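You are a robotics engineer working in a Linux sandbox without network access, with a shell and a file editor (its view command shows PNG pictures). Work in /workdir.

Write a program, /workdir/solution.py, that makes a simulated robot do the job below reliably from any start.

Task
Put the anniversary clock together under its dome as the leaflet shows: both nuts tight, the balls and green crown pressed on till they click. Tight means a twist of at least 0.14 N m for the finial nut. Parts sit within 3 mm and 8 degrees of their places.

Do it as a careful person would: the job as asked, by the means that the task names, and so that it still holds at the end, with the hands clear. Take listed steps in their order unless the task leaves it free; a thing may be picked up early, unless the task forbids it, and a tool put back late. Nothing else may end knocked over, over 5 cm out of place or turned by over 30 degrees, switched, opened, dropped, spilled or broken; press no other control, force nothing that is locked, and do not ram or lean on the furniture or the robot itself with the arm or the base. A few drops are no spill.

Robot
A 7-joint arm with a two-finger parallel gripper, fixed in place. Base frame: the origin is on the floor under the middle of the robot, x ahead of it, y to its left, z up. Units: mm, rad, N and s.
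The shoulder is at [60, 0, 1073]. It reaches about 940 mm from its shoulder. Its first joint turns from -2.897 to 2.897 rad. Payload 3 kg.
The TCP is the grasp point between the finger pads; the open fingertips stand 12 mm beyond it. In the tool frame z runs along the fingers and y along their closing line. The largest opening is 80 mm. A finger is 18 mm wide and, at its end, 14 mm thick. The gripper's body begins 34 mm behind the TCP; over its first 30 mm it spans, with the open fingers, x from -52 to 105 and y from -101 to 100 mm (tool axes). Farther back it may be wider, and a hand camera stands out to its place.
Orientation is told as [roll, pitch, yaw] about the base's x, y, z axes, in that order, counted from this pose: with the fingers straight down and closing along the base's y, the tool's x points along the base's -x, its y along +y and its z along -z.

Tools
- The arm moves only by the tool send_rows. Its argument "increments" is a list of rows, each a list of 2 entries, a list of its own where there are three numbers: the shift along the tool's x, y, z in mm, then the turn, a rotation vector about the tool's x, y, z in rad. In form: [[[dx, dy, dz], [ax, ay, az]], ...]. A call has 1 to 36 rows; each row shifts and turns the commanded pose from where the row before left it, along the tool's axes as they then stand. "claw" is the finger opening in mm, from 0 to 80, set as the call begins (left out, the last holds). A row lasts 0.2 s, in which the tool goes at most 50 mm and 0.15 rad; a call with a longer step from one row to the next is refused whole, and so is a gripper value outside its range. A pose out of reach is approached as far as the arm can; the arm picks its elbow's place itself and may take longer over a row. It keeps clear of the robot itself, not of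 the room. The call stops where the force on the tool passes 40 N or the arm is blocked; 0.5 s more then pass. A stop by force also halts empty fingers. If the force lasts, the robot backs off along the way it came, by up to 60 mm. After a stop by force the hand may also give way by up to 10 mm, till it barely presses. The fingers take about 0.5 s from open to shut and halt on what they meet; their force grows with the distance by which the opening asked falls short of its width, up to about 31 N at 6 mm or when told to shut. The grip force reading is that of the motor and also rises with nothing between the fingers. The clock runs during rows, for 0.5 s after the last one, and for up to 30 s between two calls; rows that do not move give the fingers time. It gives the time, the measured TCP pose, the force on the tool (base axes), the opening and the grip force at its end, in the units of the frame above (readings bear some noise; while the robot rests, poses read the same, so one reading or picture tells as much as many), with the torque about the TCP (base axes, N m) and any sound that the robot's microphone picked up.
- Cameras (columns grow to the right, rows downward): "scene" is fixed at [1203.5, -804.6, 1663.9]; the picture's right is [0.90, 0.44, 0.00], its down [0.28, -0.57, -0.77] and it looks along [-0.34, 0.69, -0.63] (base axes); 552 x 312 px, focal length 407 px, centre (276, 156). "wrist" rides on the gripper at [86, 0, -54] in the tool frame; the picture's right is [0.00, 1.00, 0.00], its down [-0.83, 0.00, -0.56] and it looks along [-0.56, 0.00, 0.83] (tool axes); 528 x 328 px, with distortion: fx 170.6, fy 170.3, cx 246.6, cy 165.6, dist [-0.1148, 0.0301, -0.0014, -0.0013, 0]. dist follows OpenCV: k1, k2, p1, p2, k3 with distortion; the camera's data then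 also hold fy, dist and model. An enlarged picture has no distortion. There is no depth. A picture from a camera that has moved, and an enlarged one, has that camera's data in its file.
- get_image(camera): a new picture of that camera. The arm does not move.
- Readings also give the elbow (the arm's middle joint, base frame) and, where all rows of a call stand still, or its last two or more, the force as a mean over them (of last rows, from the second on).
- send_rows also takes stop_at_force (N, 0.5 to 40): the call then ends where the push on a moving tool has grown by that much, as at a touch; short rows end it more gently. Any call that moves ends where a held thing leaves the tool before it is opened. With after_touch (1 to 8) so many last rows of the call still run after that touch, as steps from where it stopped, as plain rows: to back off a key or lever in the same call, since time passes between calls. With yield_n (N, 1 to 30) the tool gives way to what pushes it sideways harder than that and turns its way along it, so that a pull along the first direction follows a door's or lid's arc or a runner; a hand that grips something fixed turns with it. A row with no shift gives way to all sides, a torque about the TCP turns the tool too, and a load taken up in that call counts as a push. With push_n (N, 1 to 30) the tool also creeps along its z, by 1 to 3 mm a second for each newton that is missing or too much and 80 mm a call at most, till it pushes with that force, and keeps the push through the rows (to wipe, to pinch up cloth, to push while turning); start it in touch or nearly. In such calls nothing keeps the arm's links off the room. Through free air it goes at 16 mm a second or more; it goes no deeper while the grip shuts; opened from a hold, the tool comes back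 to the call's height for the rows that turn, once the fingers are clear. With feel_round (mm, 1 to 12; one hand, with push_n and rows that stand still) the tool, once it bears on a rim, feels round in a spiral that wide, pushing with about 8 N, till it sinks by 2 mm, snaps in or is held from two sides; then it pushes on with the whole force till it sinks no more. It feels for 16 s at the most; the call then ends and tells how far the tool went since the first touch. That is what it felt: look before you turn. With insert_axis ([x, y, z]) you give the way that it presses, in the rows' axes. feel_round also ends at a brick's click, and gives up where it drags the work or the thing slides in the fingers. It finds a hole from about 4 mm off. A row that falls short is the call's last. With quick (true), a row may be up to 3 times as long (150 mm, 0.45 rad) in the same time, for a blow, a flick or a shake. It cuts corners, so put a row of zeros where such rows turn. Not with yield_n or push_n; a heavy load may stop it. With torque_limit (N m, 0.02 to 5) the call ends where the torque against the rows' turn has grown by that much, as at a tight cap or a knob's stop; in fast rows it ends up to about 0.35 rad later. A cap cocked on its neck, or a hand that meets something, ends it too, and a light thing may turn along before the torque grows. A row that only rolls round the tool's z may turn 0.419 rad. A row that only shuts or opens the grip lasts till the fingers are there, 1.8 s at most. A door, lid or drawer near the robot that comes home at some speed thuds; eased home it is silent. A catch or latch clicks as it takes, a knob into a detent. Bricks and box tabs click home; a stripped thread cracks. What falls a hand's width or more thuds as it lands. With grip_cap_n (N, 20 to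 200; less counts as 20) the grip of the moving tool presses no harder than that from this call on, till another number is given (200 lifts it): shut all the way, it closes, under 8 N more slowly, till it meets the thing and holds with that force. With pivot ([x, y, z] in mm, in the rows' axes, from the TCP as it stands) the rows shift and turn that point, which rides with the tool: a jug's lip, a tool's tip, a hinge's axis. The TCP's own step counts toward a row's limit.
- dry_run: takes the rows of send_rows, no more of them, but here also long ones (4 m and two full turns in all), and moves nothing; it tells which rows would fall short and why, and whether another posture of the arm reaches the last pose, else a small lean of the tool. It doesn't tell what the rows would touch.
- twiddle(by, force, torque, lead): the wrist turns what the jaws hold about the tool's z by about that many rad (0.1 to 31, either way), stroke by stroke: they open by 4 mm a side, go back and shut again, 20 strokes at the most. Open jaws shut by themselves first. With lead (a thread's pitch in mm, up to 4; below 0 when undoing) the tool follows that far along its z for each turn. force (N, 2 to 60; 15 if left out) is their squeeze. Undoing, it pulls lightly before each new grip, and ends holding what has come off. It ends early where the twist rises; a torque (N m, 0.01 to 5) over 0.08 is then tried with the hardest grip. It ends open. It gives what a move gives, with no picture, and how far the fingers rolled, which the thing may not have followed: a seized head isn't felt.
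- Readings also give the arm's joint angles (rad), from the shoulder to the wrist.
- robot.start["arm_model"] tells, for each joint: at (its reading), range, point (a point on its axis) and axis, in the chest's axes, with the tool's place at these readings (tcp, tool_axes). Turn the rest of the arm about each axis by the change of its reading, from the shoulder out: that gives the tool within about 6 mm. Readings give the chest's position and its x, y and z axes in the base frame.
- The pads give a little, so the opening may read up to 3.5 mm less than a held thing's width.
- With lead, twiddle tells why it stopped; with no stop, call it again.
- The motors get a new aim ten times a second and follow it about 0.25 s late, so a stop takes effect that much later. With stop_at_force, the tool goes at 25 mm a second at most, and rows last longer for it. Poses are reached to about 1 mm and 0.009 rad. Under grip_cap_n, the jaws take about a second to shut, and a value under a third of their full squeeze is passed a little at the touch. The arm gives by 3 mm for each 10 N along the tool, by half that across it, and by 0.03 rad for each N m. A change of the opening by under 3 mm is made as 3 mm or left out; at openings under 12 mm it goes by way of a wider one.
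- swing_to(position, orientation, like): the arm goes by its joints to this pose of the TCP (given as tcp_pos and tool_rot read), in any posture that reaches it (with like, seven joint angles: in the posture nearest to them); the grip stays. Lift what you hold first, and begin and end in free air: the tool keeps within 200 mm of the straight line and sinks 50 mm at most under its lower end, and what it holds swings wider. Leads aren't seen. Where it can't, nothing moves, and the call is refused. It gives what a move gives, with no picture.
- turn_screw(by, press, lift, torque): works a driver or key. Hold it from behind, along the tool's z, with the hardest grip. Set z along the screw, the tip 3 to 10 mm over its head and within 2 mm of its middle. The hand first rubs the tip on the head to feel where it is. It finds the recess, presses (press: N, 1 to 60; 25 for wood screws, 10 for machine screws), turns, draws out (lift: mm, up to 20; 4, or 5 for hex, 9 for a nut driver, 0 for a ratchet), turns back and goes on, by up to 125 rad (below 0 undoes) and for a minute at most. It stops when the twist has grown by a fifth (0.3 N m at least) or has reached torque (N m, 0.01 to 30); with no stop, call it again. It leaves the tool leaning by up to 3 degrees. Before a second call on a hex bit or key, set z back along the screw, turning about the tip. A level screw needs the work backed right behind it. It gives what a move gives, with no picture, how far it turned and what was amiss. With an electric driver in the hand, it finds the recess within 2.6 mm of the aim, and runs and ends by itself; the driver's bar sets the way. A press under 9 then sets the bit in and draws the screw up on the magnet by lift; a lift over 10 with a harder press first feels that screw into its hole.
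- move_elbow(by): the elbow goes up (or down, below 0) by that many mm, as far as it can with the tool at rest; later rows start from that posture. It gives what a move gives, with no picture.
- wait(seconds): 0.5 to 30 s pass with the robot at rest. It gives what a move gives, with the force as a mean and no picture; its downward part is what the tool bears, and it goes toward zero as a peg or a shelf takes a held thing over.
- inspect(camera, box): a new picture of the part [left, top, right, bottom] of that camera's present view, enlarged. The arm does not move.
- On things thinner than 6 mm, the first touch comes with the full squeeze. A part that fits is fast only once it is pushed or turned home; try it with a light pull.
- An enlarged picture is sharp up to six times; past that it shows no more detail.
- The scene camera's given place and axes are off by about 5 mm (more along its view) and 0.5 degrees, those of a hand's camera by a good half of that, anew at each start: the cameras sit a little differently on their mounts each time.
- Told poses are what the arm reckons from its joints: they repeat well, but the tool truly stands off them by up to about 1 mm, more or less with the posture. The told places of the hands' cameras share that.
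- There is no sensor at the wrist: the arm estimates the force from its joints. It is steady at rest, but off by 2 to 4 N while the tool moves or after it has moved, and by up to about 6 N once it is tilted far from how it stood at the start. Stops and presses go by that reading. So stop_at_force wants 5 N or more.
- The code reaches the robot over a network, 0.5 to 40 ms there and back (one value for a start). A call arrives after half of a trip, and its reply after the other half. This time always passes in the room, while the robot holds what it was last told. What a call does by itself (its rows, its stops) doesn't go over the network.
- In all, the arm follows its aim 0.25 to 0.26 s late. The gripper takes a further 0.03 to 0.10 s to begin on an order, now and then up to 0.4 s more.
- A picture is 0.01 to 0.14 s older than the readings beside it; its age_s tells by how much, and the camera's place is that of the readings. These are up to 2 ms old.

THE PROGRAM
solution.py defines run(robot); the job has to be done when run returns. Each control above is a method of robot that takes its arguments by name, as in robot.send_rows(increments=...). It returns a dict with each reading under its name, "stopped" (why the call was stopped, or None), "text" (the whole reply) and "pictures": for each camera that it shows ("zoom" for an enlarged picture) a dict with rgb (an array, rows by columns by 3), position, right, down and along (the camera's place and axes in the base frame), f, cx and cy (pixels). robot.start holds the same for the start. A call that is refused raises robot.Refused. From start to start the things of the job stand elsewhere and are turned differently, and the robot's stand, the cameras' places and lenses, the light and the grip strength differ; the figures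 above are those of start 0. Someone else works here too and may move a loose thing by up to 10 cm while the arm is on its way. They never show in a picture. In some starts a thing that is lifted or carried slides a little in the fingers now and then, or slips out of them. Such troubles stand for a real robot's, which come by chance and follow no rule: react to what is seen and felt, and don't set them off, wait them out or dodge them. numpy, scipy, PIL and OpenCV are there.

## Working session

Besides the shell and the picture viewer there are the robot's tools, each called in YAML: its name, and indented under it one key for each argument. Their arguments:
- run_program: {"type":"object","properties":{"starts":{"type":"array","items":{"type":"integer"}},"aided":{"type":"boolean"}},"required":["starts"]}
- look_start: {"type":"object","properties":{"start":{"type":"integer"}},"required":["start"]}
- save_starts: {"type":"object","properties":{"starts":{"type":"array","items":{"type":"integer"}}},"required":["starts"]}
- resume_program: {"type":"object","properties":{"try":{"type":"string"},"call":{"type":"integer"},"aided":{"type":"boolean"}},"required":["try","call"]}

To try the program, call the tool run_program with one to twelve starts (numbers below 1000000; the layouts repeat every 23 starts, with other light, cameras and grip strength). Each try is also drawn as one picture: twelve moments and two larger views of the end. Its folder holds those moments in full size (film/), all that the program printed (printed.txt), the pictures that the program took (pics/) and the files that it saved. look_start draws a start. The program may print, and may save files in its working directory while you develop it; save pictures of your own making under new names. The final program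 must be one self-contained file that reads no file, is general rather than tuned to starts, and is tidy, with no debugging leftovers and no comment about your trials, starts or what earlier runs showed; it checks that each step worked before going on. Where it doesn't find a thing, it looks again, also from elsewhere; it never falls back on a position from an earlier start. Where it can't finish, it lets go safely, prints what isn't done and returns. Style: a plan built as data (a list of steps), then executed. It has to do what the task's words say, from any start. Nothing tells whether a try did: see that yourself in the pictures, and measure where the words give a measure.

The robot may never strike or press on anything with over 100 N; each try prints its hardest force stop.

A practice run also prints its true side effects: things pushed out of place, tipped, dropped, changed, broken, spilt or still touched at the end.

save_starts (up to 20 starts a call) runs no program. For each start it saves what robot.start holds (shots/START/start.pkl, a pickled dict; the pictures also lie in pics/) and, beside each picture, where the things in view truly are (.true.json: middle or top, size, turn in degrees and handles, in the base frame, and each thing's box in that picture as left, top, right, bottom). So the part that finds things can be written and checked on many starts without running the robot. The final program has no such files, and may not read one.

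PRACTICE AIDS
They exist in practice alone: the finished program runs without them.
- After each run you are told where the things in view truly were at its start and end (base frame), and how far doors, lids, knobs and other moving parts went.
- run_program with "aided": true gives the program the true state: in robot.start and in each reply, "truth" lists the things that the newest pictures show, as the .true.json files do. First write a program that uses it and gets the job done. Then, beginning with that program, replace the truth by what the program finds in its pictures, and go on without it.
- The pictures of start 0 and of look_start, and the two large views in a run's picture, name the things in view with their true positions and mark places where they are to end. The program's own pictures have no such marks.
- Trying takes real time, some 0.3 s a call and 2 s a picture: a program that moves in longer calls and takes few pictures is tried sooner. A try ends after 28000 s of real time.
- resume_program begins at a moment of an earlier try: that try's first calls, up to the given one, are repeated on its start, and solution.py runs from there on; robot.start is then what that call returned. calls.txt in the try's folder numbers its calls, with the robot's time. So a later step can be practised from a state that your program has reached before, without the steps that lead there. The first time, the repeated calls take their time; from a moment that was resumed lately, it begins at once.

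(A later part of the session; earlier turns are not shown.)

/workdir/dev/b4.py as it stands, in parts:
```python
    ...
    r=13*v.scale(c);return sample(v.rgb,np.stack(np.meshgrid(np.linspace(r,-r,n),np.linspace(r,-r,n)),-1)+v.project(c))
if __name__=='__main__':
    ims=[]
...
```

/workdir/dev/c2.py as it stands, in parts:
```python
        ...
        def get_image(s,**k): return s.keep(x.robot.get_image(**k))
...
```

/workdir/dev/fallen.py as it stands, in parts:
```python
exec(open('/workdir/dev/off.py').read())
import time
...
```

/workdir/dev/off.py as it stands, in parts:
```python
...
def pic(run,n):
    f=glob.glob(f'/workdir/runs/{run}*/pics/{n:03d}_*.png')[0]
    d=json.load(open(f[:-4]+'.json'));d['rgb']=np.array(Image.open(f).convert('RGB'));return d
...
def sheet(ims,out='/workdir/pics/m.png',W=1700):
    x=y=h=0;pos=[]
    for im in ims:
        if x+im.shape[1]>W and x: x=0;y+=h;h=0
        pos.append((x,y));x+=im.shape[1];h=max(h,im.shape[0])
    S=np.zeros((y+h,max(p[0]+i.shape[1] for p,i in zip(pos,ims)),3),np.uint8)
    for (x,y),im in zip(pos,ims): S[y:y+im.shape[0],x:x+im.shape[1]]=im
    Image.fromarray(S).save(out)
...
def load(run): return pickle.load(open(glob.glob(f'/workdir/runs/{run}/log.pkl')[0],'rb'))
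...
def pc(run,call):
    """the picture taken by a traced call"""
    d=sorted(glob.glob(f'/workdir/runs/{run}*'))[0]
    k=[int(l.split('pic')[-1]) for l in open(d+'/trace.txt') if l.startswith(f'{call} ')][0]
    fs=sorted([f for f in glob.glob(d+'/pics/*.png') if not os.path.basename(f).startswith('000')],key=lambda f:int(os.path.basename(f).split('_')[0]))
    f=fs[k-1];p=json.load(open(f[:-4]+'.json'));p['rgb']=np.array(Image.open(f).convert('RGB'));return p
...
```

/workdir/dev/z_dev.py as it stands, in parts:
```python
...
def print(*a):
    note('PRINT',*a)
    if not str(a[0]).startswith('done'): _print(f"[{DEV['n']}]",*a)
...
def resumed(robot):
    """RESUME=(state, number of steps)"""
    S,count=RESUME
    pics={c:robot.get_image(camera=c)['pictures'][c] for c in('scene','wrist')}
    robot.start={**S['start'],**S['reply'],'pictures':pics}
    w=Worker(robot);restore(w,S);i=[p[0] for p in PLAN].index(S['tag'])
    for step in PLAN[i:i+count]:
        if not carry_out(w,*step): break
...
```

View /workdir/pics/ends058.png

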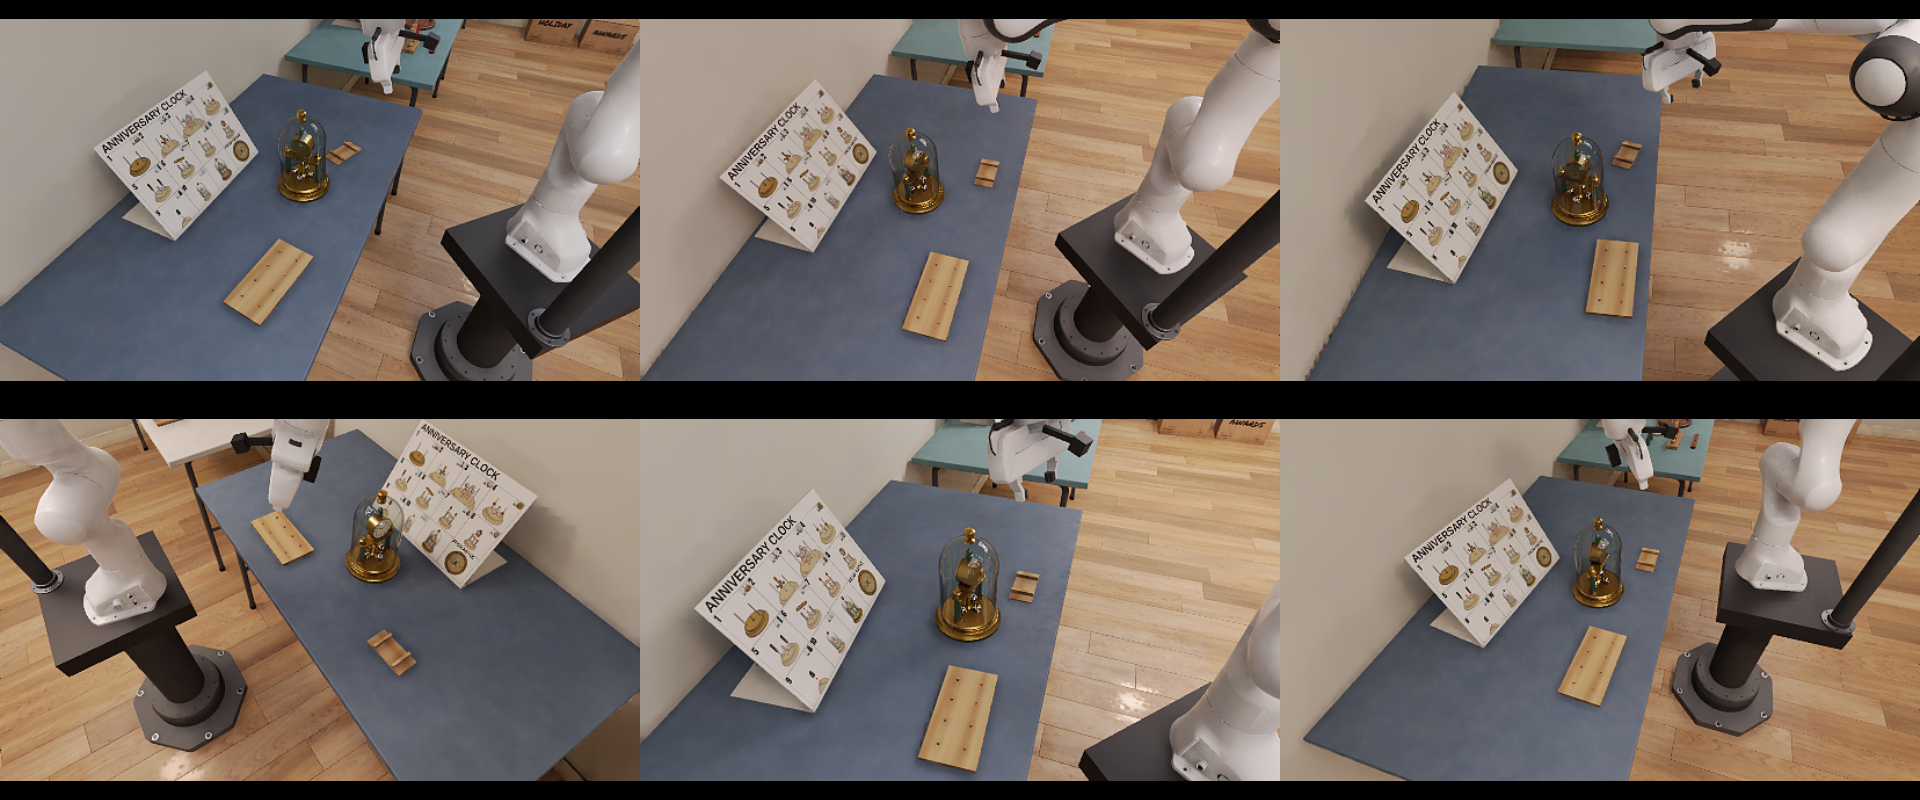

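run_program:
  starts: [154,155,156,157]

```text
start 154: the program ran to its end; ended at 1014 s after 607 calls; force stops 12, the hardest at 68 N; side effects: ac base is still touched; ac nut0 is still touched; picture: runs/059_start154/film.png
truly, at the start (base frame, mm): clock base middle [458.0, 543.0, 801.0], turned -86.0 degrees; pendulum middle [289.0, 642.0, 769.0], turned -61.0 degrees; pillar foot middle [50.0, 660.0, 757.0], turned -133.0 degrees; clock pillar middle [279.0, 513.0, 771.0], turned 100.0 degrees; pillar foot middle [191.0, 740.0, 746.0], turned 49.0 degrees; clock pillar middle [263.0, 779.0, 771.0], turned 30.0 degrees; clock platform middle [605.0, 67.0, 747.0], turned 46.0 degrees; clock movement middle [614.0, 320.0, 781.0], turned -135.0 degrees; glass dome middle [803.0, 314.0, 860.0], turned 89.0 degrees; pendulum ball middle [65.0, 742.0, 749.0], turned -166.0 degrees; pendulum ball middle [201.0, 428.0, 749.0], turned -78.0 degrees; pendulum ball middle [167.0, 459.0, 749.0], turned -114.0 degrees; pendulum ball middle [281.0, 728.0, 749.0], turned 30.0 degrees; finial nut middle [668.0, 516.0, 749.0], turned -41.0 degrees; finial nut middle [512.0, 329.0, 749.0], turned 5.0 degrees; clock crown middle [368.0, 742.0, 748.0], turned 114.0 degrees
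truly, at the end (base frame, mm): clock base middle [635.0, 205.0, 821.0], turned 81.0 degrees; pendulum middle [635.0, 204.0, 824.0], turned 167.0 degrees; pillar foot middle [645.0, 256.0, 812.0], turned -9.0 degrees; clock pillar middle [640.0, 247.0, 848.0], turned -104.0 degrees; pillar foot middle [631.0, 165.0, 785.0], turned -172.0 degrees; clock pillar middle [626.0, 156.0, 820.0], turned 169.0 degrees; clock platform middle [628.0, 191.0, 870.0], turned -99.0 degrees; clock movement middle [670.0, 271.0, 756.0], turned -124.0 degrees; glass dome middle [803.0, 314.0, 860.0], turned 89.0 degrees; pendulum ball middle [662.0, 202.0, 812.0], turned -100.0 degrees; pendulum ball middle [611.0, 214.0, 808.0], turned 27.0 degrees; pendulum ball middle [642.0, 232.0, 818.0], turned -126.0 degrees; pendulum ball middle [631.0, 183.0, 803.0], turned -56.0 degrees; finial nut middle [625.0, 134.0, 884.0], turned -24.0 degrees; finial nut middle [634.0, 233.0, 896.0], turned 84.0 degrees; clock crown middle [368.0, 742.0, 748.0], turned 114.0 degrees
 2 tight): the base is not where it was
trouble (screw nut 2 tight): the arm was stopped on its way (the force on the tool passed its limit at 40 N (the readings are from after the stop); the commanded pose is now the measured one)
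trouble (screw nut 2 tight): the arm was stopped on its way (the force on the tool passed its limit at 49 N (the readings are from after the stop); the commanded pose is now the measured one)
trouble (screw nut 2 tight): the arm was stopped on its way (the force on the tool passed its limit at 50 N (the readings are from after the stop); the commanded pose is now the measured one)
trouble (screw nut 2 tight): the arm was stopped on its way (the force on the tool passed its limit at 50 N (the readings are from after the stop); the commanded pose is now the measured one)
trouble (screw nut 2 tight): the arm was stopped on its way (the force on the tool passed its limit at 68 N (the readings are from after the stop); the commanded pose is now the measured one)
trouble (screw nut 2 tight): the arm was stopped on its way (the force on the tool passed its limit at 49 N (the readings are from after the stop); the commanded pose is now the measured one)
trouble (screw nut 2 tight): the arm was stopped on its way (the force on the tool passed its limit at 58 N (the readings are from after the stop); the commanded pose is now the measured one)
trouble (screw nut 2 tight): the arm was stopped on its way (the force on the tool passed its limit at 50 N (the readings are from after the stop); the commanded pose is now the measured one)
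trouble (screw nut 2 tight): the arm was stopped on its way (the force on the tool passed its limit at 50 N (the readings are from after the stop); the commanded pose is now the measured one)
trouble (screw nut 2 tight): the arm was stopped on its way (the force on the tool passed its limit at 51 N (the readings are from after the stop); the commanded pose is now the measured one)
trouble (screw nut 2 tight): the arm was stopped on its way (the force on the tool passed its limit at 50 N (the readings are from after the stop); the commanded pose is now the measured one)
could not stand clear: the arm was stopped on its way (the force on the tool passed its limit at 63 N (the readings are from after the stop); the commanded pose is now the measured one)
not done: screw nut 2 tight; stand the movement on the platform; press the crown onto the movement; set the dome over the clock; look the clock over; stand clear

start 155: the program ran to its end; ended at 1537 s after 924 calls; force stops 0; side effects: none; picture: runs/059_start155/film.png
truly, at the start (base frame, mm): clock base middle [511.0, 550.0, 801.0], turned 160.0 degrees; pendulum middle [376.0, 439.0, 769.0], turned -14.0 degrees; pillar foot middle [247.0, 731.0, 746.0], turned -169.0 degrees; clock pillar middle [274.0, 522.0, 771.0], turned -76.0 degrees; pillar foot middle [218.0, 676.0, 746.0], turned -38.0 degrees; clock pillar middle [180.0, 526.0, 782.0], turned 56.0 degrees; clock platform middle [578.0, 53.0, 747.0], turned -26.0 degrees; clock movement middle [635.0, 459.0, 781.0], turned 43.0 degrees; glass dome middle [734.0, 286.0, 860.0], turned -42.0 degrees; pendulum ball middle [245.0, 436.0, 749.0], turned -163.0 degrees; pendulum ball middle [260.0, 371.0, 749.0], turned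 -3.0 degrees; pendulum ball middle [135.0, 656.0, 760.0], turned 126.0 degrees; pendulum ball middle [305.0, 774.0, 749.0], turned 110.0 degrees; finial nut middle [554.0, 214.0, 749.0], turned -176.0 degrees; finial nut middle [619.0, 140.0, 749.0], turned -104.0 degrees; clock crown middle [145.0, 496.0, 748.0], turned 85.0 degrees
truly, at the end (base frame, mm): clock base middle [510.0, 550.0, 801.0], turned 161.0 degrees; pendulum middle [510.0, 550.0, 804.0], turned 71.0 degrees; clock pillar middle [464.0, 565.0, 814.0], turned -95.0 degrees; pillar foot middle [465.0, 565.0, 777.0], turned -65.0 degrees; clock pillar middle [555.0, 535.0, 814.0], turned 19.0 degrees; clock platform middle [509.0, 551.0, 852.0], turned -19.0 degrees; clock movement middle [510.0, 550.0, 891.0], turned -19.0 degrees; glass dome middle [511.0, 551.0, 882.0], turned -15.0 degrees; pendulum ball middle [519.0, 574.0, 789.0], turned 126.0 degrees; pendulum ball middle [501.0, 525.0, 789.0], turned 101.0 degrees; finial nut middle [556.0, 535.0, 865.0], turned -114.0 degrees; finial nut middle [465.0, 565.0, 865.0], turned 116.0 degrees; clock crown middle [510.0, 551.0, 940.0], turned -92.0 degrees; platform rest middle [467.0, 269.0, 749.0], turned -45.0 degrees
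done: find the parts
done: make room round the base
done: put the pendulum on the centre pin
trouble (press ball 1 onto the pendulum): the ball is not where it was
done: press ball 1 onto the pendulum
done: press ball 2 onto the pendulum
done: press ball 3 onto the pendulum
done: press ball 4 onto the pendulum
done: square the pendulum
done: put foot 1 on its rod
done: put foot 2 on its rod
done: put pillar 1 on its rod
done: put pillar 2 on its rod
done: lay the platform on the pillars
trouble (screw nut 1 tight): the nut slipped out of the fingers
the nut withstood 0.23 N m
done: screw nut 1 tight
the nut withstood 0.36 N m
done: screw nut 2 tight
done: stand the movement on the platform
done: press the crown onto the movement
done: set the dome over the clock
done: look the clock over
done: stand clear

start 156: the program ran to its end; ended at 1689 s after 1034 calls; force stops 0; side effects: none; picture: runs/059_start156/film.png
truly, at the start (base frame, mm): clock base middle [642.0, -400.0, 801.0], turned -85.0 degrees; pendulum middle [712.0, -248.0, 769.0], turned -46.0 degrees; pillar foot middle [658.0, -160.0, 746.0], turned 157.0 degrees; clock pillar middle [399.0, -242.0, 771.0], turned 47.0 degrees; pillar foot middle [686.0, -47.0, 746.0], turned 98.0 degrees; clock pillar middle [602.0, -217.0, 747.0], turned -84.0 degrees; clock platform middle [490.0, -688.0, 751.0], turned -141.0 degrees; clock movement middle [578.0, -545.0, 781.0], turned 178.0 degrees; glass dome middle [730.0, -583.0, 860.0], turned -175.0 degrees; pendulum ball middle [543.0, -128.0, 760.0], turned 57.0 degrees; pendulum ball middle [385.0, -331.0, 749.0], turned 171.0 degrees; pendulum ball middle [608.0, -57.0, 749.0], turned -127.0 degrees; pendulum ball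 middle [744.0, -85.0, 749.0], turned -80.0 degrees; finial nut middle [390.0, -731.0, 749.0], turned -51.0 degrees; finial nut middle [494.0, -547.0, 749.0], turned 71.0 degrees; clock crown middle [554.0, 55.0, 748.0], turned 64.0 degrees
truly, at the end (base frame, mm): clock base middle [643.0, -399.0, 801.0], turned -85.0 degrees; pendulum middle [643.0, -399.0, 804.0], turned 5.0 degrees; clock pillar middle [638.0, -351.0, 814.0], turned 52.0 degrees; pillar foot middle [647.0, -447.0, 777.0], turned 57.0 degrees; clock pillar middle [646.0, -447.0, 814.0], turned 87.0 degrees; clock platform middle [642.0, -399.0, 852.0], turned -86.0 degrees; clock movement middle [642.0, -399.0, 891.0], turned -85.0 degrees; glass dome middle [645.0, -400.0, 882.0], turned -175.0 degrees; pendulum ball middle [617.0, -401.0, 789.0], turned -73.0 degrees; finial nut middle [647.0, -447.0, 865.0], turned -179.0 degrees; finial nut middle [639.0, -351.0, 865.0], turned 21.0 degrees; clock crown middle [642.0, -399.0, 940.0], turned -180.0 degrees; clock parts board middle [500.0, -140.0, 749.0], turned -90.0 degrees
done: find the parts
done: make room round the base
trouble (put the pendulum on the centre pin): the pendulum slipped out of the fingers
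done: put the pendulum on the centre pin
done: press ball 1 onto the pendulum
done: press ball 2 onto the pendulum
done: press ball 3 onto the pendulum
done: press ball 4 onto the pendulum
done: square the pendulum
done: put foot 1 on its rod
done: put foot 2 on its rod
done: put pillar 1 on its rod
done: put pillar 2 on its rod
trouble (lay the platform on the pillars): the platform slipped out of the fingers
done: lay the platform on the pillars
the nut withstood 0.24 N m
done: screw nut 1 tight
the nut withstood 0.35 N m
done: screw nut 2 tight
done: stand the movement on the platform
done: press the crown onto the movement
done: set the dome over the clock
done: look the clock over
done: stand clear

start 157: the program ran to its end; ended at 1289 s after 721 calls; force stops 0; side effects: none; picture: runs/059_start157/film.png
truly, at the start (base frame, mm): clock base middle [474.0, 409.0, 801.0], turned -43.0 degrees; pendulum middle [372.0, 690.0, 769.0], turned -41.0 degrees; pillar foot middle [221.0, 682.0, 746.0], turned -130.0 degrees; clock pillar middle [582.0, 527.0, 771.0], turned -19.0 degrees; pillar foot middle [331.0, 320.0, 746.0], turned 164.0 degrees; clock pillar middle [637.0, 445.0, 771.0], turned -70.0 degrees; clock platform middle [588.0, 203.0, 752.0], turned -135.0 degrees; clock movement middle [440.0, 252.0, 781.0], turned 134.0 degrees; glass dome middle [707.0, 78.0, 860.0], turned -122.0 degrees; pendulum ball middle [399.0, 602.0, 749.0], turned -164.0 degrees; pendulum ball middle [401.0, 514.0, 749.0], turned 121.0 degrees; pendulum ball middle [268.0, 552.0, 749.0], turned -179.0 degrees; pendulum ball middle [532.0, 307.0, 749.0], turned 146.0 degrees; finial nut middle [619.0, 353.0, 749.0], turned 158.0 degrees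; finial nut middle [717.0, 421.0, 749.0], turned -80.0 degrees; clock crown middle [114.0, 487.0, 748.0], turned -166.0 degrees
truly, at the end (base frame, mm): clock base middle [473.0, 409.0, 801.0], turned -43.0 degrees; pendulum middle [474.0, 409.0, 804.0], turned 48.0 degrees; clock pillar middle [438.0, 442.0, 814.0], turned -21.0 degrees; clock pillar middle [508.0, 376.0, 814.0], turned -68.0 degrees; clock platform middle [474.0, 410.0, 852.0], turned -43.0 degrees; clock movement middle [474.0, 410.0, 891.0], turned 137.0 degrees; glass dome middle [474.0, 408.0, 882.0], turned -89.0 degrees; pendulum ball middle [493.0, 392.0, 789.0], turned -91.0 degrees; pendulum ball middle [454.0, 427.0, 789.0], turned -160.0 degrees; pendulum ball middle [456.0, 390.0, 789.0], turned 4.0 degrees; finial nut middle [509.0, 376.0, 865.0], turned -102.0 degrees; finial nut middle [438.0, 442.0, 865.0], turned 108.0 degrees; clock crown middle [473.0, 410.0, 940.0], turned -100.0 degrees; platform rest middle [625.0, 234.0, 749.0], turned -58.0 degrees
done: find the parts
done: make room round the base
done: put the pendulum on the centre pin
done: press ball 1 onto the pendulum
done: press ball 2 onto the pendulum
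done: press ball 3 onto the pendulum
done: press ball 4 onto the pendulum
done: square the pendulum
done: put foot 1 on its rod
done: put foot 2 on its rod
done: put pillar 1 on its rod
done: put pillar 2 on its rod
done: lay the platform on the pillars
the nut withstood 0.23 N m
done: screw nut 1 tight
the nut withstood 0.36 N m
done: screw nut 2 tight
done: stand the movement on the platform
done: press the crown onto the movement
done: set the dome over the clock
done: look the clock over
done: stand clear
```

View /workdir/runs/059_start154/film.png

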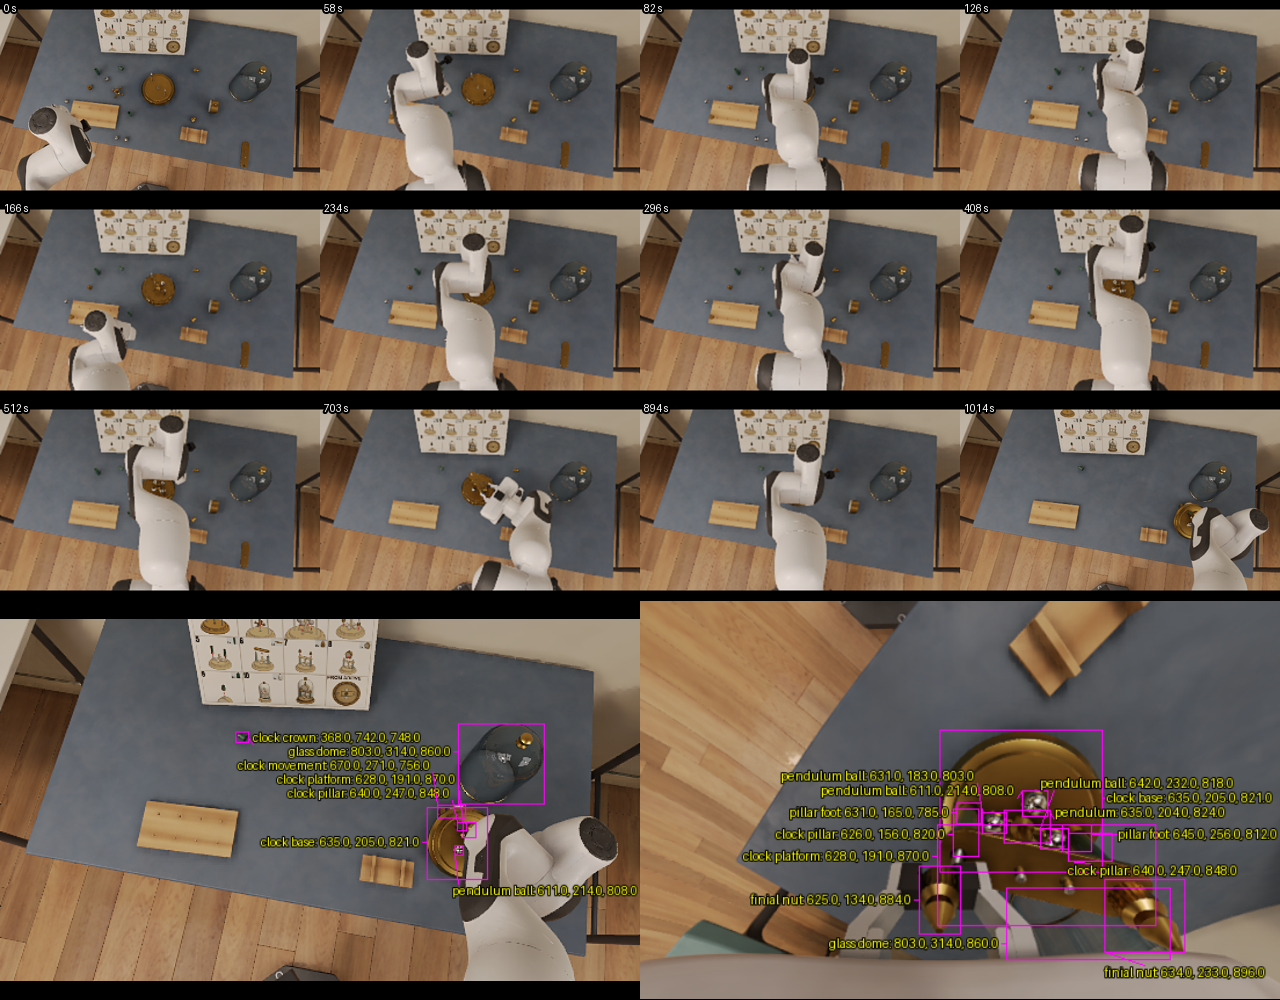

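```bash
cd /workdir; cut -c1-150 runs/059_start154/printed.txt | sed -n 10,22p; tail -75 runs/059_start154/calls.txt | tr '\n' ';'; echo; ls runs/059_start154/pics | tail -32 | tr '\n' ' '; cat src/d_arm.py
```

```text
done: put foot 2 on its rod
done: put pillar 1 on its rod
done: put pillar 2 on its rod
done: lay the platform on the pillars
the nut withstood 0.19 N m
done: screw nut 1 tight
trouble (screw nut 2 tight): the base is not where it was
trouble (screw nut 2 tight): the arm was stopped on its way (the force on the tool passed its limit at 40 N (the readings are from after the stop); th
trouble (screw nut 2 tight): the arm was stopped on its way (the force on the tool passed its limit at 49 N (the readings are from after the stop); th
trouble (screw nut 2 tight): the arm was stopped on its way (the force on the tool passed its limit at 50 N (the readings are from after the stop); th
trouble (screw nut 2 tight): the arm was stopped on its way (the force on the tool passed its limit at 50 N (the readings are from after the stop); th
trouble (screw nut 2 tight): the arm was stopped on its way (the force on the tool passed its limit at 68 N (the readings are from after the stop); th
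trouble (screw nut 2 tight): the arm was stopped on its way (the force on the tool passed its limit at 49 N (the readings are from after the stop); th
533 903.6 s send_rows;534 904.5 s send_rows;535 905.4 s send_rows;536 906.4 s send_rows;537 907.3 s send_rows;538 908.2 s send_rows;539 909.1 s send_rows;540 910.0 s send_rows;541 911.1 s send_rows;542 911.8 s send_rows;543 912.6 s send_rows;544 913.3 s send_rows;545 914.0 s send_rows;546 914.9 s send_rows;547 916.6 s send_rows;548 918.3 s swing_to;549 918.3 s inspect;550 923.3 s swing_to;551 923.3 s inspect;552 927.9 s swing_to;553 931.7 s swing_to;554 932.5 s swing_to;555 932.5 s inspect;556 934.4 s swing_to;557 935.9 s swing_to;558 941.5 s swing_to;559 943.0 s swing_to;560 944.5 s swing_to;561 944.5 s inspect;562 944.5 s inspect;563 945.9 s send_rows;564 947.1 s swing_to;565 947.1 s inspect;566 947.1 s inspect;567 948.4 s send_rows;568 950.9 s send_rows;569 952.0 s send_rows;570 953.5 s send_rows;571 953.5 s inspect;572 955.0 s swing_to;573 957.1 s swing_to;574 959.5 s swing_to;575 961.3 s swing_to;576 961.3 s inspect;577 961.4 s inspect;578 963.3 s send_rows;579 964.0 s send_rows;580 966.6 s send_rows;581 968.5 s send_rows;582 983.0 s send_rows;583 984.7 s send_rows;584 984.7 s inspect;585 984.9 s inspect;586 986.8 s swing_to;587 988.4 s swing_to;588 990.2 s swing_to;589 991.5 s swing_to;590 991.5 s inspect;591 995.9 s swing_to;592 995.9 s inspect;593 997.9 s swing_to;594 999.7 s swing_to;595 1001.6 s swing_to;596 1002.6 s swing_to;597 1003.6 s swing_to;598 1004.7 s swing_to;599 1005.7 s swing_to;600 1006.7 s swing_to;601 1007.7 s swing_to;602 1008.7 s swing_to;603 1009.7 s swing_to;604 1010.7 s swing_to;605 1011.6 s swing_to;606 1012.7 s swing_to;607 1013.6 s swing_to;
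570_zoom.json 570_zoom.png 574_zoom.json 574_zoom.png 598_zoom.json 598_zoom.png 600_zoom.json 600_zoom.png 604_zoom.json 604_zoom.png 611_zoom.json 611_zoom.png 612_zoom.json 612_zoom.png 615_zoom.json 615_zoom.png 616_zoom.json 616_zoom.png 621_zoom.json 621_zoom.png 626_zoom.json 626_zoom.png 627_zoom.json 627_zoom.png 634_zoom.json 634_zoom.png 635_zoom.json 635_zoom.png 641_zoom.json 641_zoom.png 643_zoom.json 643_zoom.png 

# ---------------------------------------------------------------------------
# The arm: its joints, and moving it along paths of tool poses
# ---------------------------------------------------------------------------

class Trouble(Exception):
    """A step did not go as it should."""


class NoWay(Trouble):
    """The arm can't get where it was to go."""


class Joints:
    """The arm's model: where the tool is for some joint angles, and the other way round."""

    MARGIN = 0.07
    STRETCHED = 0.6

    def __init__(self, start):
        model = start["arm_model"]
        chest = frame(start["chest position"], np.array(start["chest axes"]).T)
        self.zero = np.array(model["at"])
        self.points = carry(chest, model["point"])
        self.axes = unit(np.array(model["axis"]) @ chest[:3, :3].T)
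        self.tool = chest @ frame(model["tcp"], Rotation.from_matrix(np.array(model["tool_axes"]).T).as_matrix())
        self.low, self.high = (np.array(model["range"]) + (self.MARGIN, -self.MARGIN)).T
        self.low[3] = self.STRETCHED
        self.shoulder = self.points[1]

    def forward(self, angles):
        """Tool poses, and each joint's point and axis, for rows of joint angles."""
        angles = np.atleast_2d(angles)
        pose = np.tile(np.eye(4), (len(angles), 1, 1))
        points, axes = [], []
        for point, axis, angle in zip(self.points, self.axes, (angles - self.zero).T):
            points.append(pose[:, :3, :3] @ point + pose[:, :3, 3])
            axes.append(pose[:, :3, :3] @ axis)
            cross = np.cross(np.eye(3), axis)
            link = np.tile(np.eye(4), (len(angles), 1, 1))
            link[:, :3, :3] += np.sin(angle)[:, None, None] * cross + (1 - np.cos(angle))[:, None, None] * (cross @ cross)
            link[:, :3, 3] = point - link[:, :3, :3] @ point
            pose = pose @ link
        return pose @ self.tool, np.stack(points, 1), np.stack(axes, 1)

    def first_guess(self, poses):
        """Elbow-up angles that point the arm at each pose and turn the hand its way."""
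        wrist = poses[:, :3, 3] - 200 * poses[:, :3, 2] - self.shoulder
        angles = np.tile([0.0, 0.3, 0.0, 1.9, 0.0, 0.94, 0.0], (len(poses), 1))
        angles[:, 0] = np.arctan2(wrist[:, 1], wrist[:, 0])
        left = Rotation.from_matrix(self.forward(angles)[0][:, :3, :3].transpose(0, 2, 1) @ poses[:, :3, :3]).as_quat()
        middle = (self.low[6] + self.high[6]) / 2
        angles[:, 6] = (2 * np.arctan2(left[:, 2], left[:, 3]) - middle + np.pi) % (2 * np.pi) - np.pi + middle
        return angles

    def solve(self, poses, near=None):
        """Joint angles for each pose, and whether they reach it. Without near, the elbow is kept up."""
        poses = np.reshape(poses, (-1, 4, 4))
        angles = self.first_guess(poses) if near is None else np.array(np.broadcast_to(near, (len(poses), 7)), float)
        ease = np.array([1, 1, 0.1 if near is None else 0.5, 1, 1, 1, 1])
        elbow_swing = np.maximum(np.abs(angles[:, 2]) + 0.2, 0.9)
        for _ in range(40):
            angles = np.clip(angles, self.low, self.high)
            reached, points, axes = self.forward(angles)
            miss = np.c_[(poses[:, :3, 3] - reached[:, :3, 3]) / 300,
                         Rotation.from_matrix(poses[:, :3, :3] @ reached[:, :3, :3].transpose(0, 2, 1)).as_rotvec()]
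            if np.abs(miss).max() < 2e-4:
                break
            slopes = np.concatenate([np.cross(axes, reached[:, None, :3, 3] - points) / 300, axes], 2) * ease[:, None]
            step = (slopes @ np.linalg.solve(slopes.transpose(0, 2, 1) @ slopes + 4e-4 * np.eye(6), miss[..., None]))
            step = step[..., 0] * ease
            angles = angles + step / np.maximum(np.abs(step).max(1, keepdims=True) / 0.35, 1)
        return np.clip(angles, self.low, self.high), (np.abs(miss).max(1) < 2e-3) & (np.abs(angles[:, 2]) < elbow_swing)

    def links(self, angles):
        """Points along the forearm, its housing beside the wrist, and the wrist, each standing for a ball of LINK_RADIUS."""
        poses, points, axes = self.forward(angles)
        elbow, wrist = points[:, 3], points[:, 5]
        return np.stack([elbow + (wrist - elbow) * share for share in np.linspace(0, 1, 8)]
                        + [elbow + (wrist - elbow) * share + axes[:, 5] * out for share, out in ((0.6, 40), (0.8, 55), (1, 72))]
                        + [(wrist + points[:, 6] - 100 * poses[:, :3, 2]) / 2]
                        + [poses[:, :3, 3] - back * poses[:, :3, 2] for back in (207, 230)], 1)


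LINK_RADIUS = 70.0
LEVERS = np.array([800, 800, 600, 550, 250, 250, 120])


def joint_line(start, end, stride=12.0):
    """Postures from one to another, without the first, between which the hand goes about a stride."""
    return np.linspace(start, end, int(np.linalg.norm((end - start) * LEVERS) / stride) + 2)[1:]


def between(start, end, stride=20.0):
    """Poses along the straight way from one pose to another, without the first."""
    shift, turn = end[:3, 3] - start[:3, 3], turn_between(start, end)
    count = max(1, int(np.ceil(max(np.linalg.norm(shift) / stride, np.linalg.norm(turn) / (0.003 * stride)))))
    return [shifted(turned(start, turn * k / count), shift * k / count) for k in range(1, count + 1)]


class Arm:
    """Sends the robot's calls and keeps its newest readings."""

    def __init__(self, robot):
        self.robot = robot
        self.joints = Joints(robot.start)
        self.clicks = 0
        self.take(robot.start)
        self.aim = self.pose

    def take(self, reply):
        self.reply = reply
        self.pose = frame(reply["tcp_pos"], Rotation.from_euler("xyz", reply["tool_rot"]).as_matrix() @ HAND_DOWN)
        self.angles = np.array(reply["joint angles"])
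        self.opening = reply["grip_width"]
        self.force = np.array(reply.get("mean force", reply["force"]), float)
        self.twist = reply["wrist_torque"][2]
        self.clicks += "snap" in str(reply.get("heard"))
        return reply

    def call(self, tool, **arguments):
        """Use a control that leaves the arm's aim wherever the tool ends."""
        reply = self.take(getattr(self.robot, tool)(**arguments))
        self.aim = self.pose
        return reply

    def follow(self, poses, stride=45.0, rest=0, **options):
        """Move through the poses. Tells whether it came to the last one without a stop."""
        steps = []
        for pose in poses:
            steps += between(steps[-1] if steps else self.aim, pose, stride)
        steps += [steps[-1] if steps else self.aim] * rest
        while steps:
            batch, steps = steps[:36], steps[36:]
            moves = [inverse(before) @ after for before, after in zip([self.aim] + batch, batch)]
            rows = [[move[:3, 3].tolist(), Rotation.from_matrix(move[:3, :3]).as_rotvec().tolist()] for move in moves]
            self.take(self.robot.send_rows(increments=rows, **options))
            self.aim = batch[-1]
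            if self.reply["stopped"] or "out of reach" in self.reply["text"]:
                self.aim = self.pose
                return False
        return True

    def swing(self, pose, angles):
        """Go to the pose by the joints, ending in the given posture. Tells whether it came there."""
        orientation = Rotation.from_matrix(pose[:3, :3] @ HAND_DOWN).as_euler("xyz")
        try:
            self.call("swing_to", position=pose[:3, 3].tolist(), orientation=orientation.tolist(), like=angles.tolist())
        except self.robot.Refused:
            return self.follow([*self.joints.forward(joint_line(self.angles, angles))[0][:-1], pose], stop_at_force=15)
        if self.reply["stopped"]:
            return False
        self.aim = pose
        return True

    def trimmed(self, goal, here, point=np.zeros(3)):
        """The goal, shifted so as to make up for what a point of the tool now misses its place in another pose by."""
        miss = carry(here, point) - carry(self.pose, point)
        return shifted(goal, np.clip(miss, -2, 2))

    def feel(self):
        """Push lightly straight down, feeling round till what is held sinks as far as it goes."""
        self.call("send_rows", increments=[[[0, 0, 0], [0, 0, 0]]] * 5, push_n=8, feel_round=4,
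                  insert_axis=(-self.pose[2, :3]).tolist())

    def grip(self, opening, **options):
        self.follow([], rest=2, claw=float(np.clip(opening, 0, 80)), **options)
```

```bash
cd /workdir; sed -n 560,640p runs/058_start152/calls.txt | tr '\n' ';'; echo; ls runs/058_start152/pics | grep png | tr '\n' ' ' | tail -c 1500; echo
cat > /tmp/v154.py <<'EOF'
exec(open('/workdir/dev/off.py').read())
def pics_of(run):
    d=f'/workdir/runs/{run}'
    calls=[int(l.split()[0]) for l in open(d+'/calls.txt') if l.split()[-1] in('inspect','get_image')]
    fs=sorted([f for f in glob.glob(d+'/pics/*.png') if not os.path.basename(f).startswith('000')],key=lambda f:int(os.path.basename(f).split('_')[0]))
    print(len(calls),len(fs))
    return dict(zip(calls,fs))
def getp(f):
    p=json.load(open(f[:-4]+'.json'));p['rgb']=np.array(Image.open(f).convert('RGB'));return p
if __name__=='__main__':
    run=sys.argv[1];lo,hi=map(int,sys.argv[2:4])
    P=pics_of(run);ims=[]
    for c,f in P.items():
        if lo<=c<=hi:
            p=getp(f);print(c,os.path.basename(f),np.round(p['position'],1),np.round(p['along'],2))
            im=p['rgb'];k=400/max(im.shape[:2]);im=cv2.resize(im,None,fx=k,fy=k,interpolation=cv2.INTER_AREA);cv2.putText(im,str(c),(4,16),0,.6,(255,0,255),2);ims.append(im)
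    sheet(ims,W=1600)
EOF
OMP_NUM_THREADS=1 python3 /tmp/v154.py 059_start154 565 592
```

```text
560 781.8 s swing_to;561 781.8 s inspect;562 786.8 s swing_to;563 786.8 s inspect;564 789.2 s send_rows;565 793.8 s swing_to;566 793.8 s inspect;567 795.1 s send_rows;568 797.4 s send_rows;569 798.8 s send_rows;570 800.5 s send_rows;571 800.5 s inspect;572 802.2 s swing_to;573 804.3 s swing_to;574 806.2 s swing_to;575 807.2 s swing_to;576 807.2 s inspect;577 807.3 s inspect;578 809.3 s send_rows;579 810.0 s send_rows;580 812.5 s send_rows;581 813.9 s send_rows;582 819.6 s send_rows;583 820.8 s send_rows;584 822.5 s send_rows;585 823.7 s swing_to;586 825.4 s swing_to;587 827.0 s swing_to;588 827.0 s inspect;589 831.2 s swing_to;590 831.2 s inspect;591 831.9 s inspect;592 833.0 s send_rows;593 834.6 s swing_to;594 834.6 s inspect;595 836.0 s send_rows;596 838.3 s send_rows;597 839.5 s send_rows;598 901.6 s twiddle;599 972.4 s twiddle;600 978.1 s twiddle;601 979.2 s send_rows;602 981.0 s send_rows;603 982.1 s swing_to;604 982.1 s inspect;605 986.3 s swing_to;606 986.4 s inspect;607 988.3 s send_rows;608 993.3 s swing_to;609 993.3 s get_image;610 993.3 s inspect;611 993.4 s inspect;612 993.4 s inspect;613 993.5 s inspect;614 994.8 s swing_to;615 994.8 s get_image;616 994.9 s inspect;617 994.9 s inspect;618 995.0 s inspect;619 995.0 s inspect;620 996.9 s swing_to;621 996.9 s get_image;622 997.0 s inspect;623 997.0 s inspect;624 997.1 s inspect;625 997.1 s inspect;626 1003.4 s swing_to;627 1003.5 s inspect;628 1008.5 s swing_to;629 1008.5 s inspect;630 1009.1 s inspect;631 1010.5 s send_rows;632 1011.9 s swing_to;633 1012.0 s inspect;634 1013.6 s send_rows;635 1015.9 s send_rows;636 1017.1 s send_rows;637 1041.9 s twiddle;638 1068.6 s twiddle;639 1069.8 s send_rows;640 1071.5 s send_rows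;
3_zoom.png 605_zoom.png 609_zoom.png 611_zoom.png 614_zoom.png 619_zoom.png 624_zoom.png 625_zoom.png 637_zoom.png 639_zoom.png 640_zoom.png 643_zoom.png 655_zoom.png 657_zoom.png 660_wrist.png 661_zoom.png 662_zoom.png 663_zoom.png 664_zoom.png 666_wrist.png 667_zoom.png 668_zoom.png 669_zoom.png 670_zoom.png 672_wrist.png 673_zoom.png 674_zoom.png 675_zoom.png 676_zoom.png 678_zoom.png 680_zoom.png 681_zoom.png 684_zoom.png 694_zoom.png 696_zoom.png 697_zoom.png 700_zoom.png 725_zoom.png 727_zoom.png 730_zoom.png 732_zoom.png 735_zoom.png 740_zoom.png 745_zoom.png 746_zoom.png 755_zoom.png 757_zoom.png 758_zoom.png 762_zoom.png 773_zoom.png 775_zoom.png 776_zoom.png 779_zoom.png 803_zoom.png 805_zoom.png 807_zoom.png 809_zoom.png 810_zoom.png 813_zoom.png 814_zoom.png 819_zoom.png 823_zoom.png 824_zoom.png 833_zoom.png 835_zoom.png 837_zoom.png 840_zoom.png 841_zoom.png 845_zoom.png 850_zoom.png 851_zoom.png 865_zoom.png 867_zoom.png 870_zoom.png 875_zoom.png 881_zoom.png 882_zoom.png 890_zoom.png 894_zoom.png 896_zoom.png 898_zoom.png 900_zoom.png 912_zoom.png 914_zoom.png 916_zoom.png 918_zoom.png 921_zoom.png 926_zoom.png 930_wrist.png 931_zoom.png 932_zoom.png 933_zoom.png 934_zoom.png 936_wrist.png 937_zoom.png 938_zoom.png 939_zoom.png 940_zoom.png 942_wrist.png 943_zoom.png 944_zoom.png 945_zoom.png 946_zoom.png 949_zoom.png 952_zoom.png 954_zoom.png 956_zoom.png 959_zoom.png 964_zoom.png 972_zoom.png 973_zoom.png 984_zoom.png 985_zoom.png 986_zoom.png 990_wrist.png 
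200 200
565 615_zoom.png [726.7 464.  879.4] [-0.42  0.37 -0.83]
566 616_zoom.png [726.7 464.  879.4] [-0.42  0.37 -0.83]
571 621_zoom.png [727.3 463.4 857.7] [-0.42  0.37 -0.83]
576 626_zoom.png [401.5 615.2 987.2] [ 0.74 -0.36 -0.57]
577 627_zoom.png [401.5 615.3 987.2] [ 0.74 -0.36 -0.57]
584 634_zoom.png [402.9 616.1 984.8] [ 0.73 -0.37 -0.58]
585 635_zoom.png [402.9 615.8 985.2] [ 0.73 -0.36 -0.58]
590 641_zoom.png [ 514.2  419.  1053.8] [-0.23  0.51 -0.83]
592 643_zoom.png [ 353.6  620.7 1054.2] [ 0.45 -0.33 -0.83]
```

View /workdir/pics/m.png

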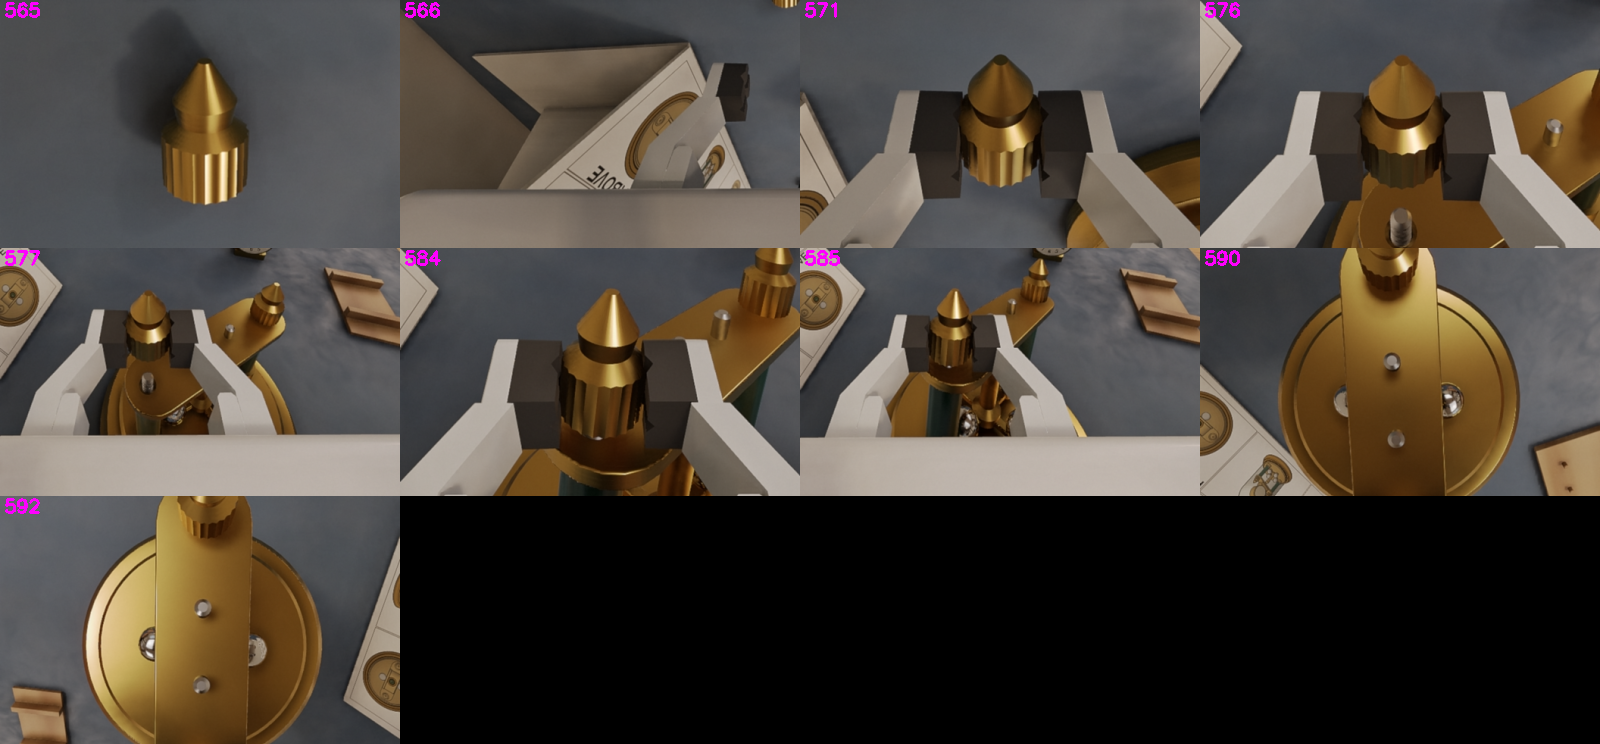

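```bash
cd /workdir; cat > solution.py <<'EOF'
import numpy as np
from scipy.spatial.transform import Rotation
def run(robot):
    def tell(tag, r):
        print(tag, r.get('tcp_pos'), r.get('tool_rot'), 'F', r.get('mean force', r.get('force')), 'T', r.get('wrist_torque'), r.get('grip_width'), r.get('stopped'))
    def truth():
        r = robot.get_image(camera='wrist')
        print('   ', [(t['name'][-4:], t['centre'], t['tilt']) for t in r.get('truth', []) if t['name'] in ('clock base', 'finial nut')])
    s = robot.start
    print([l[:300] for l in s['text'].split('\n') if not l.startswith(('truth', 'joint', 'chest', 'elbow'))][:14])
    truth()
    R = Rotation.from_euler('xyz', s['tool_rot']).as_matrix() @ np.diag([-1, 1, -1])
    zero = [[0, 0, 0], [0, 0, 0]]
    tell('rest', robot.send_rows(increments=[zero] * 3))
    z = 0
    for to in (2, 4, 6, 9, 12, 16, 25, 40, 16, 3):
        n = int(np.ceil(abs(to - z) / 3))
        r = robot.send_rows(increments=[[(R[2] * (to - z) / n).tolist(), [0, 0, 0]]] * n + [zero] * 3)
        z = to
        tell(to, r)
        if to in (4, 9, 16, 40, 3):
            truth()
EOF
sed -n '/def travel/,/^$/p;/def way_up/,/^$/p' src/g_planner.py
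```

```text
    def way_up(self):
        """The poses that lift a part just taken. A small one, which could roll off if it fell,
        is brought away from the table's edge as it rises, where there is room."""
        start, part, obstacles = self.arm.aim, self.room.held, self.obstacles()
        shifts = np.array([reach * level(way) for reach in (0, 40, 70) for way in np.radians(range(0, 360, 30))])
        risks = np.maximum(beyond(self.room.bare_points, part.middle + shifts), -60) + 0.2 * np.linalg.norm(shifts, axis=1)
        for shift in shifts[[index for index in np.argsort(risks) if risks[index] < risks[0] and part.kind in SMALL_PARTS]]:
            slant = between(raised(start, 15), shifted(start, shift + Z * LIFT), 8)
            angles, reached = self.joints.solve(slant[-1], self.arm.angles)
            if reached.all() and self.room_at(obstacles, slant) > 8 and obstacles.link_clearance(self.joints.links(angles)) > 0:
                return between(start, raised(start, 15), 12) + slant[-1:]
        return between(start, raised(start, LIFT), 12)

    def travel(self, goal, near=None):
        """Bring the tool to a pose in free air, in a posture near the given one."""
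        (angles,), (reached,) = self.joints.solve(goal, near)
        if not reached:
            raise NoWay("the place is out of the arm's reach")
        corners = self.route(goal, angles)
        if corners is None and self.arm.pose[2, 3] < self.room.table + 300 and self.draw_back():
            corners = self.route(goal, angles)
        if corners is None:
            raise NoWay("there is no clear way for the arm")
        stops = [stop for start, end in zip(corners, corners[1:]) if np.linalg.norm((end - start) * LEVERS) > 8
                 for stop in joint_line(start, end, 650)][:-1] + corners[-1:]
        for pose, posture in zip([*self.joints.forward(stops)[0][:-1], goal], stops):
            if not self.arm.swing(pose, posture):
                raise Trouble(f"the arm was stopped on its way ({self.arm.reply['stopped']})")
```

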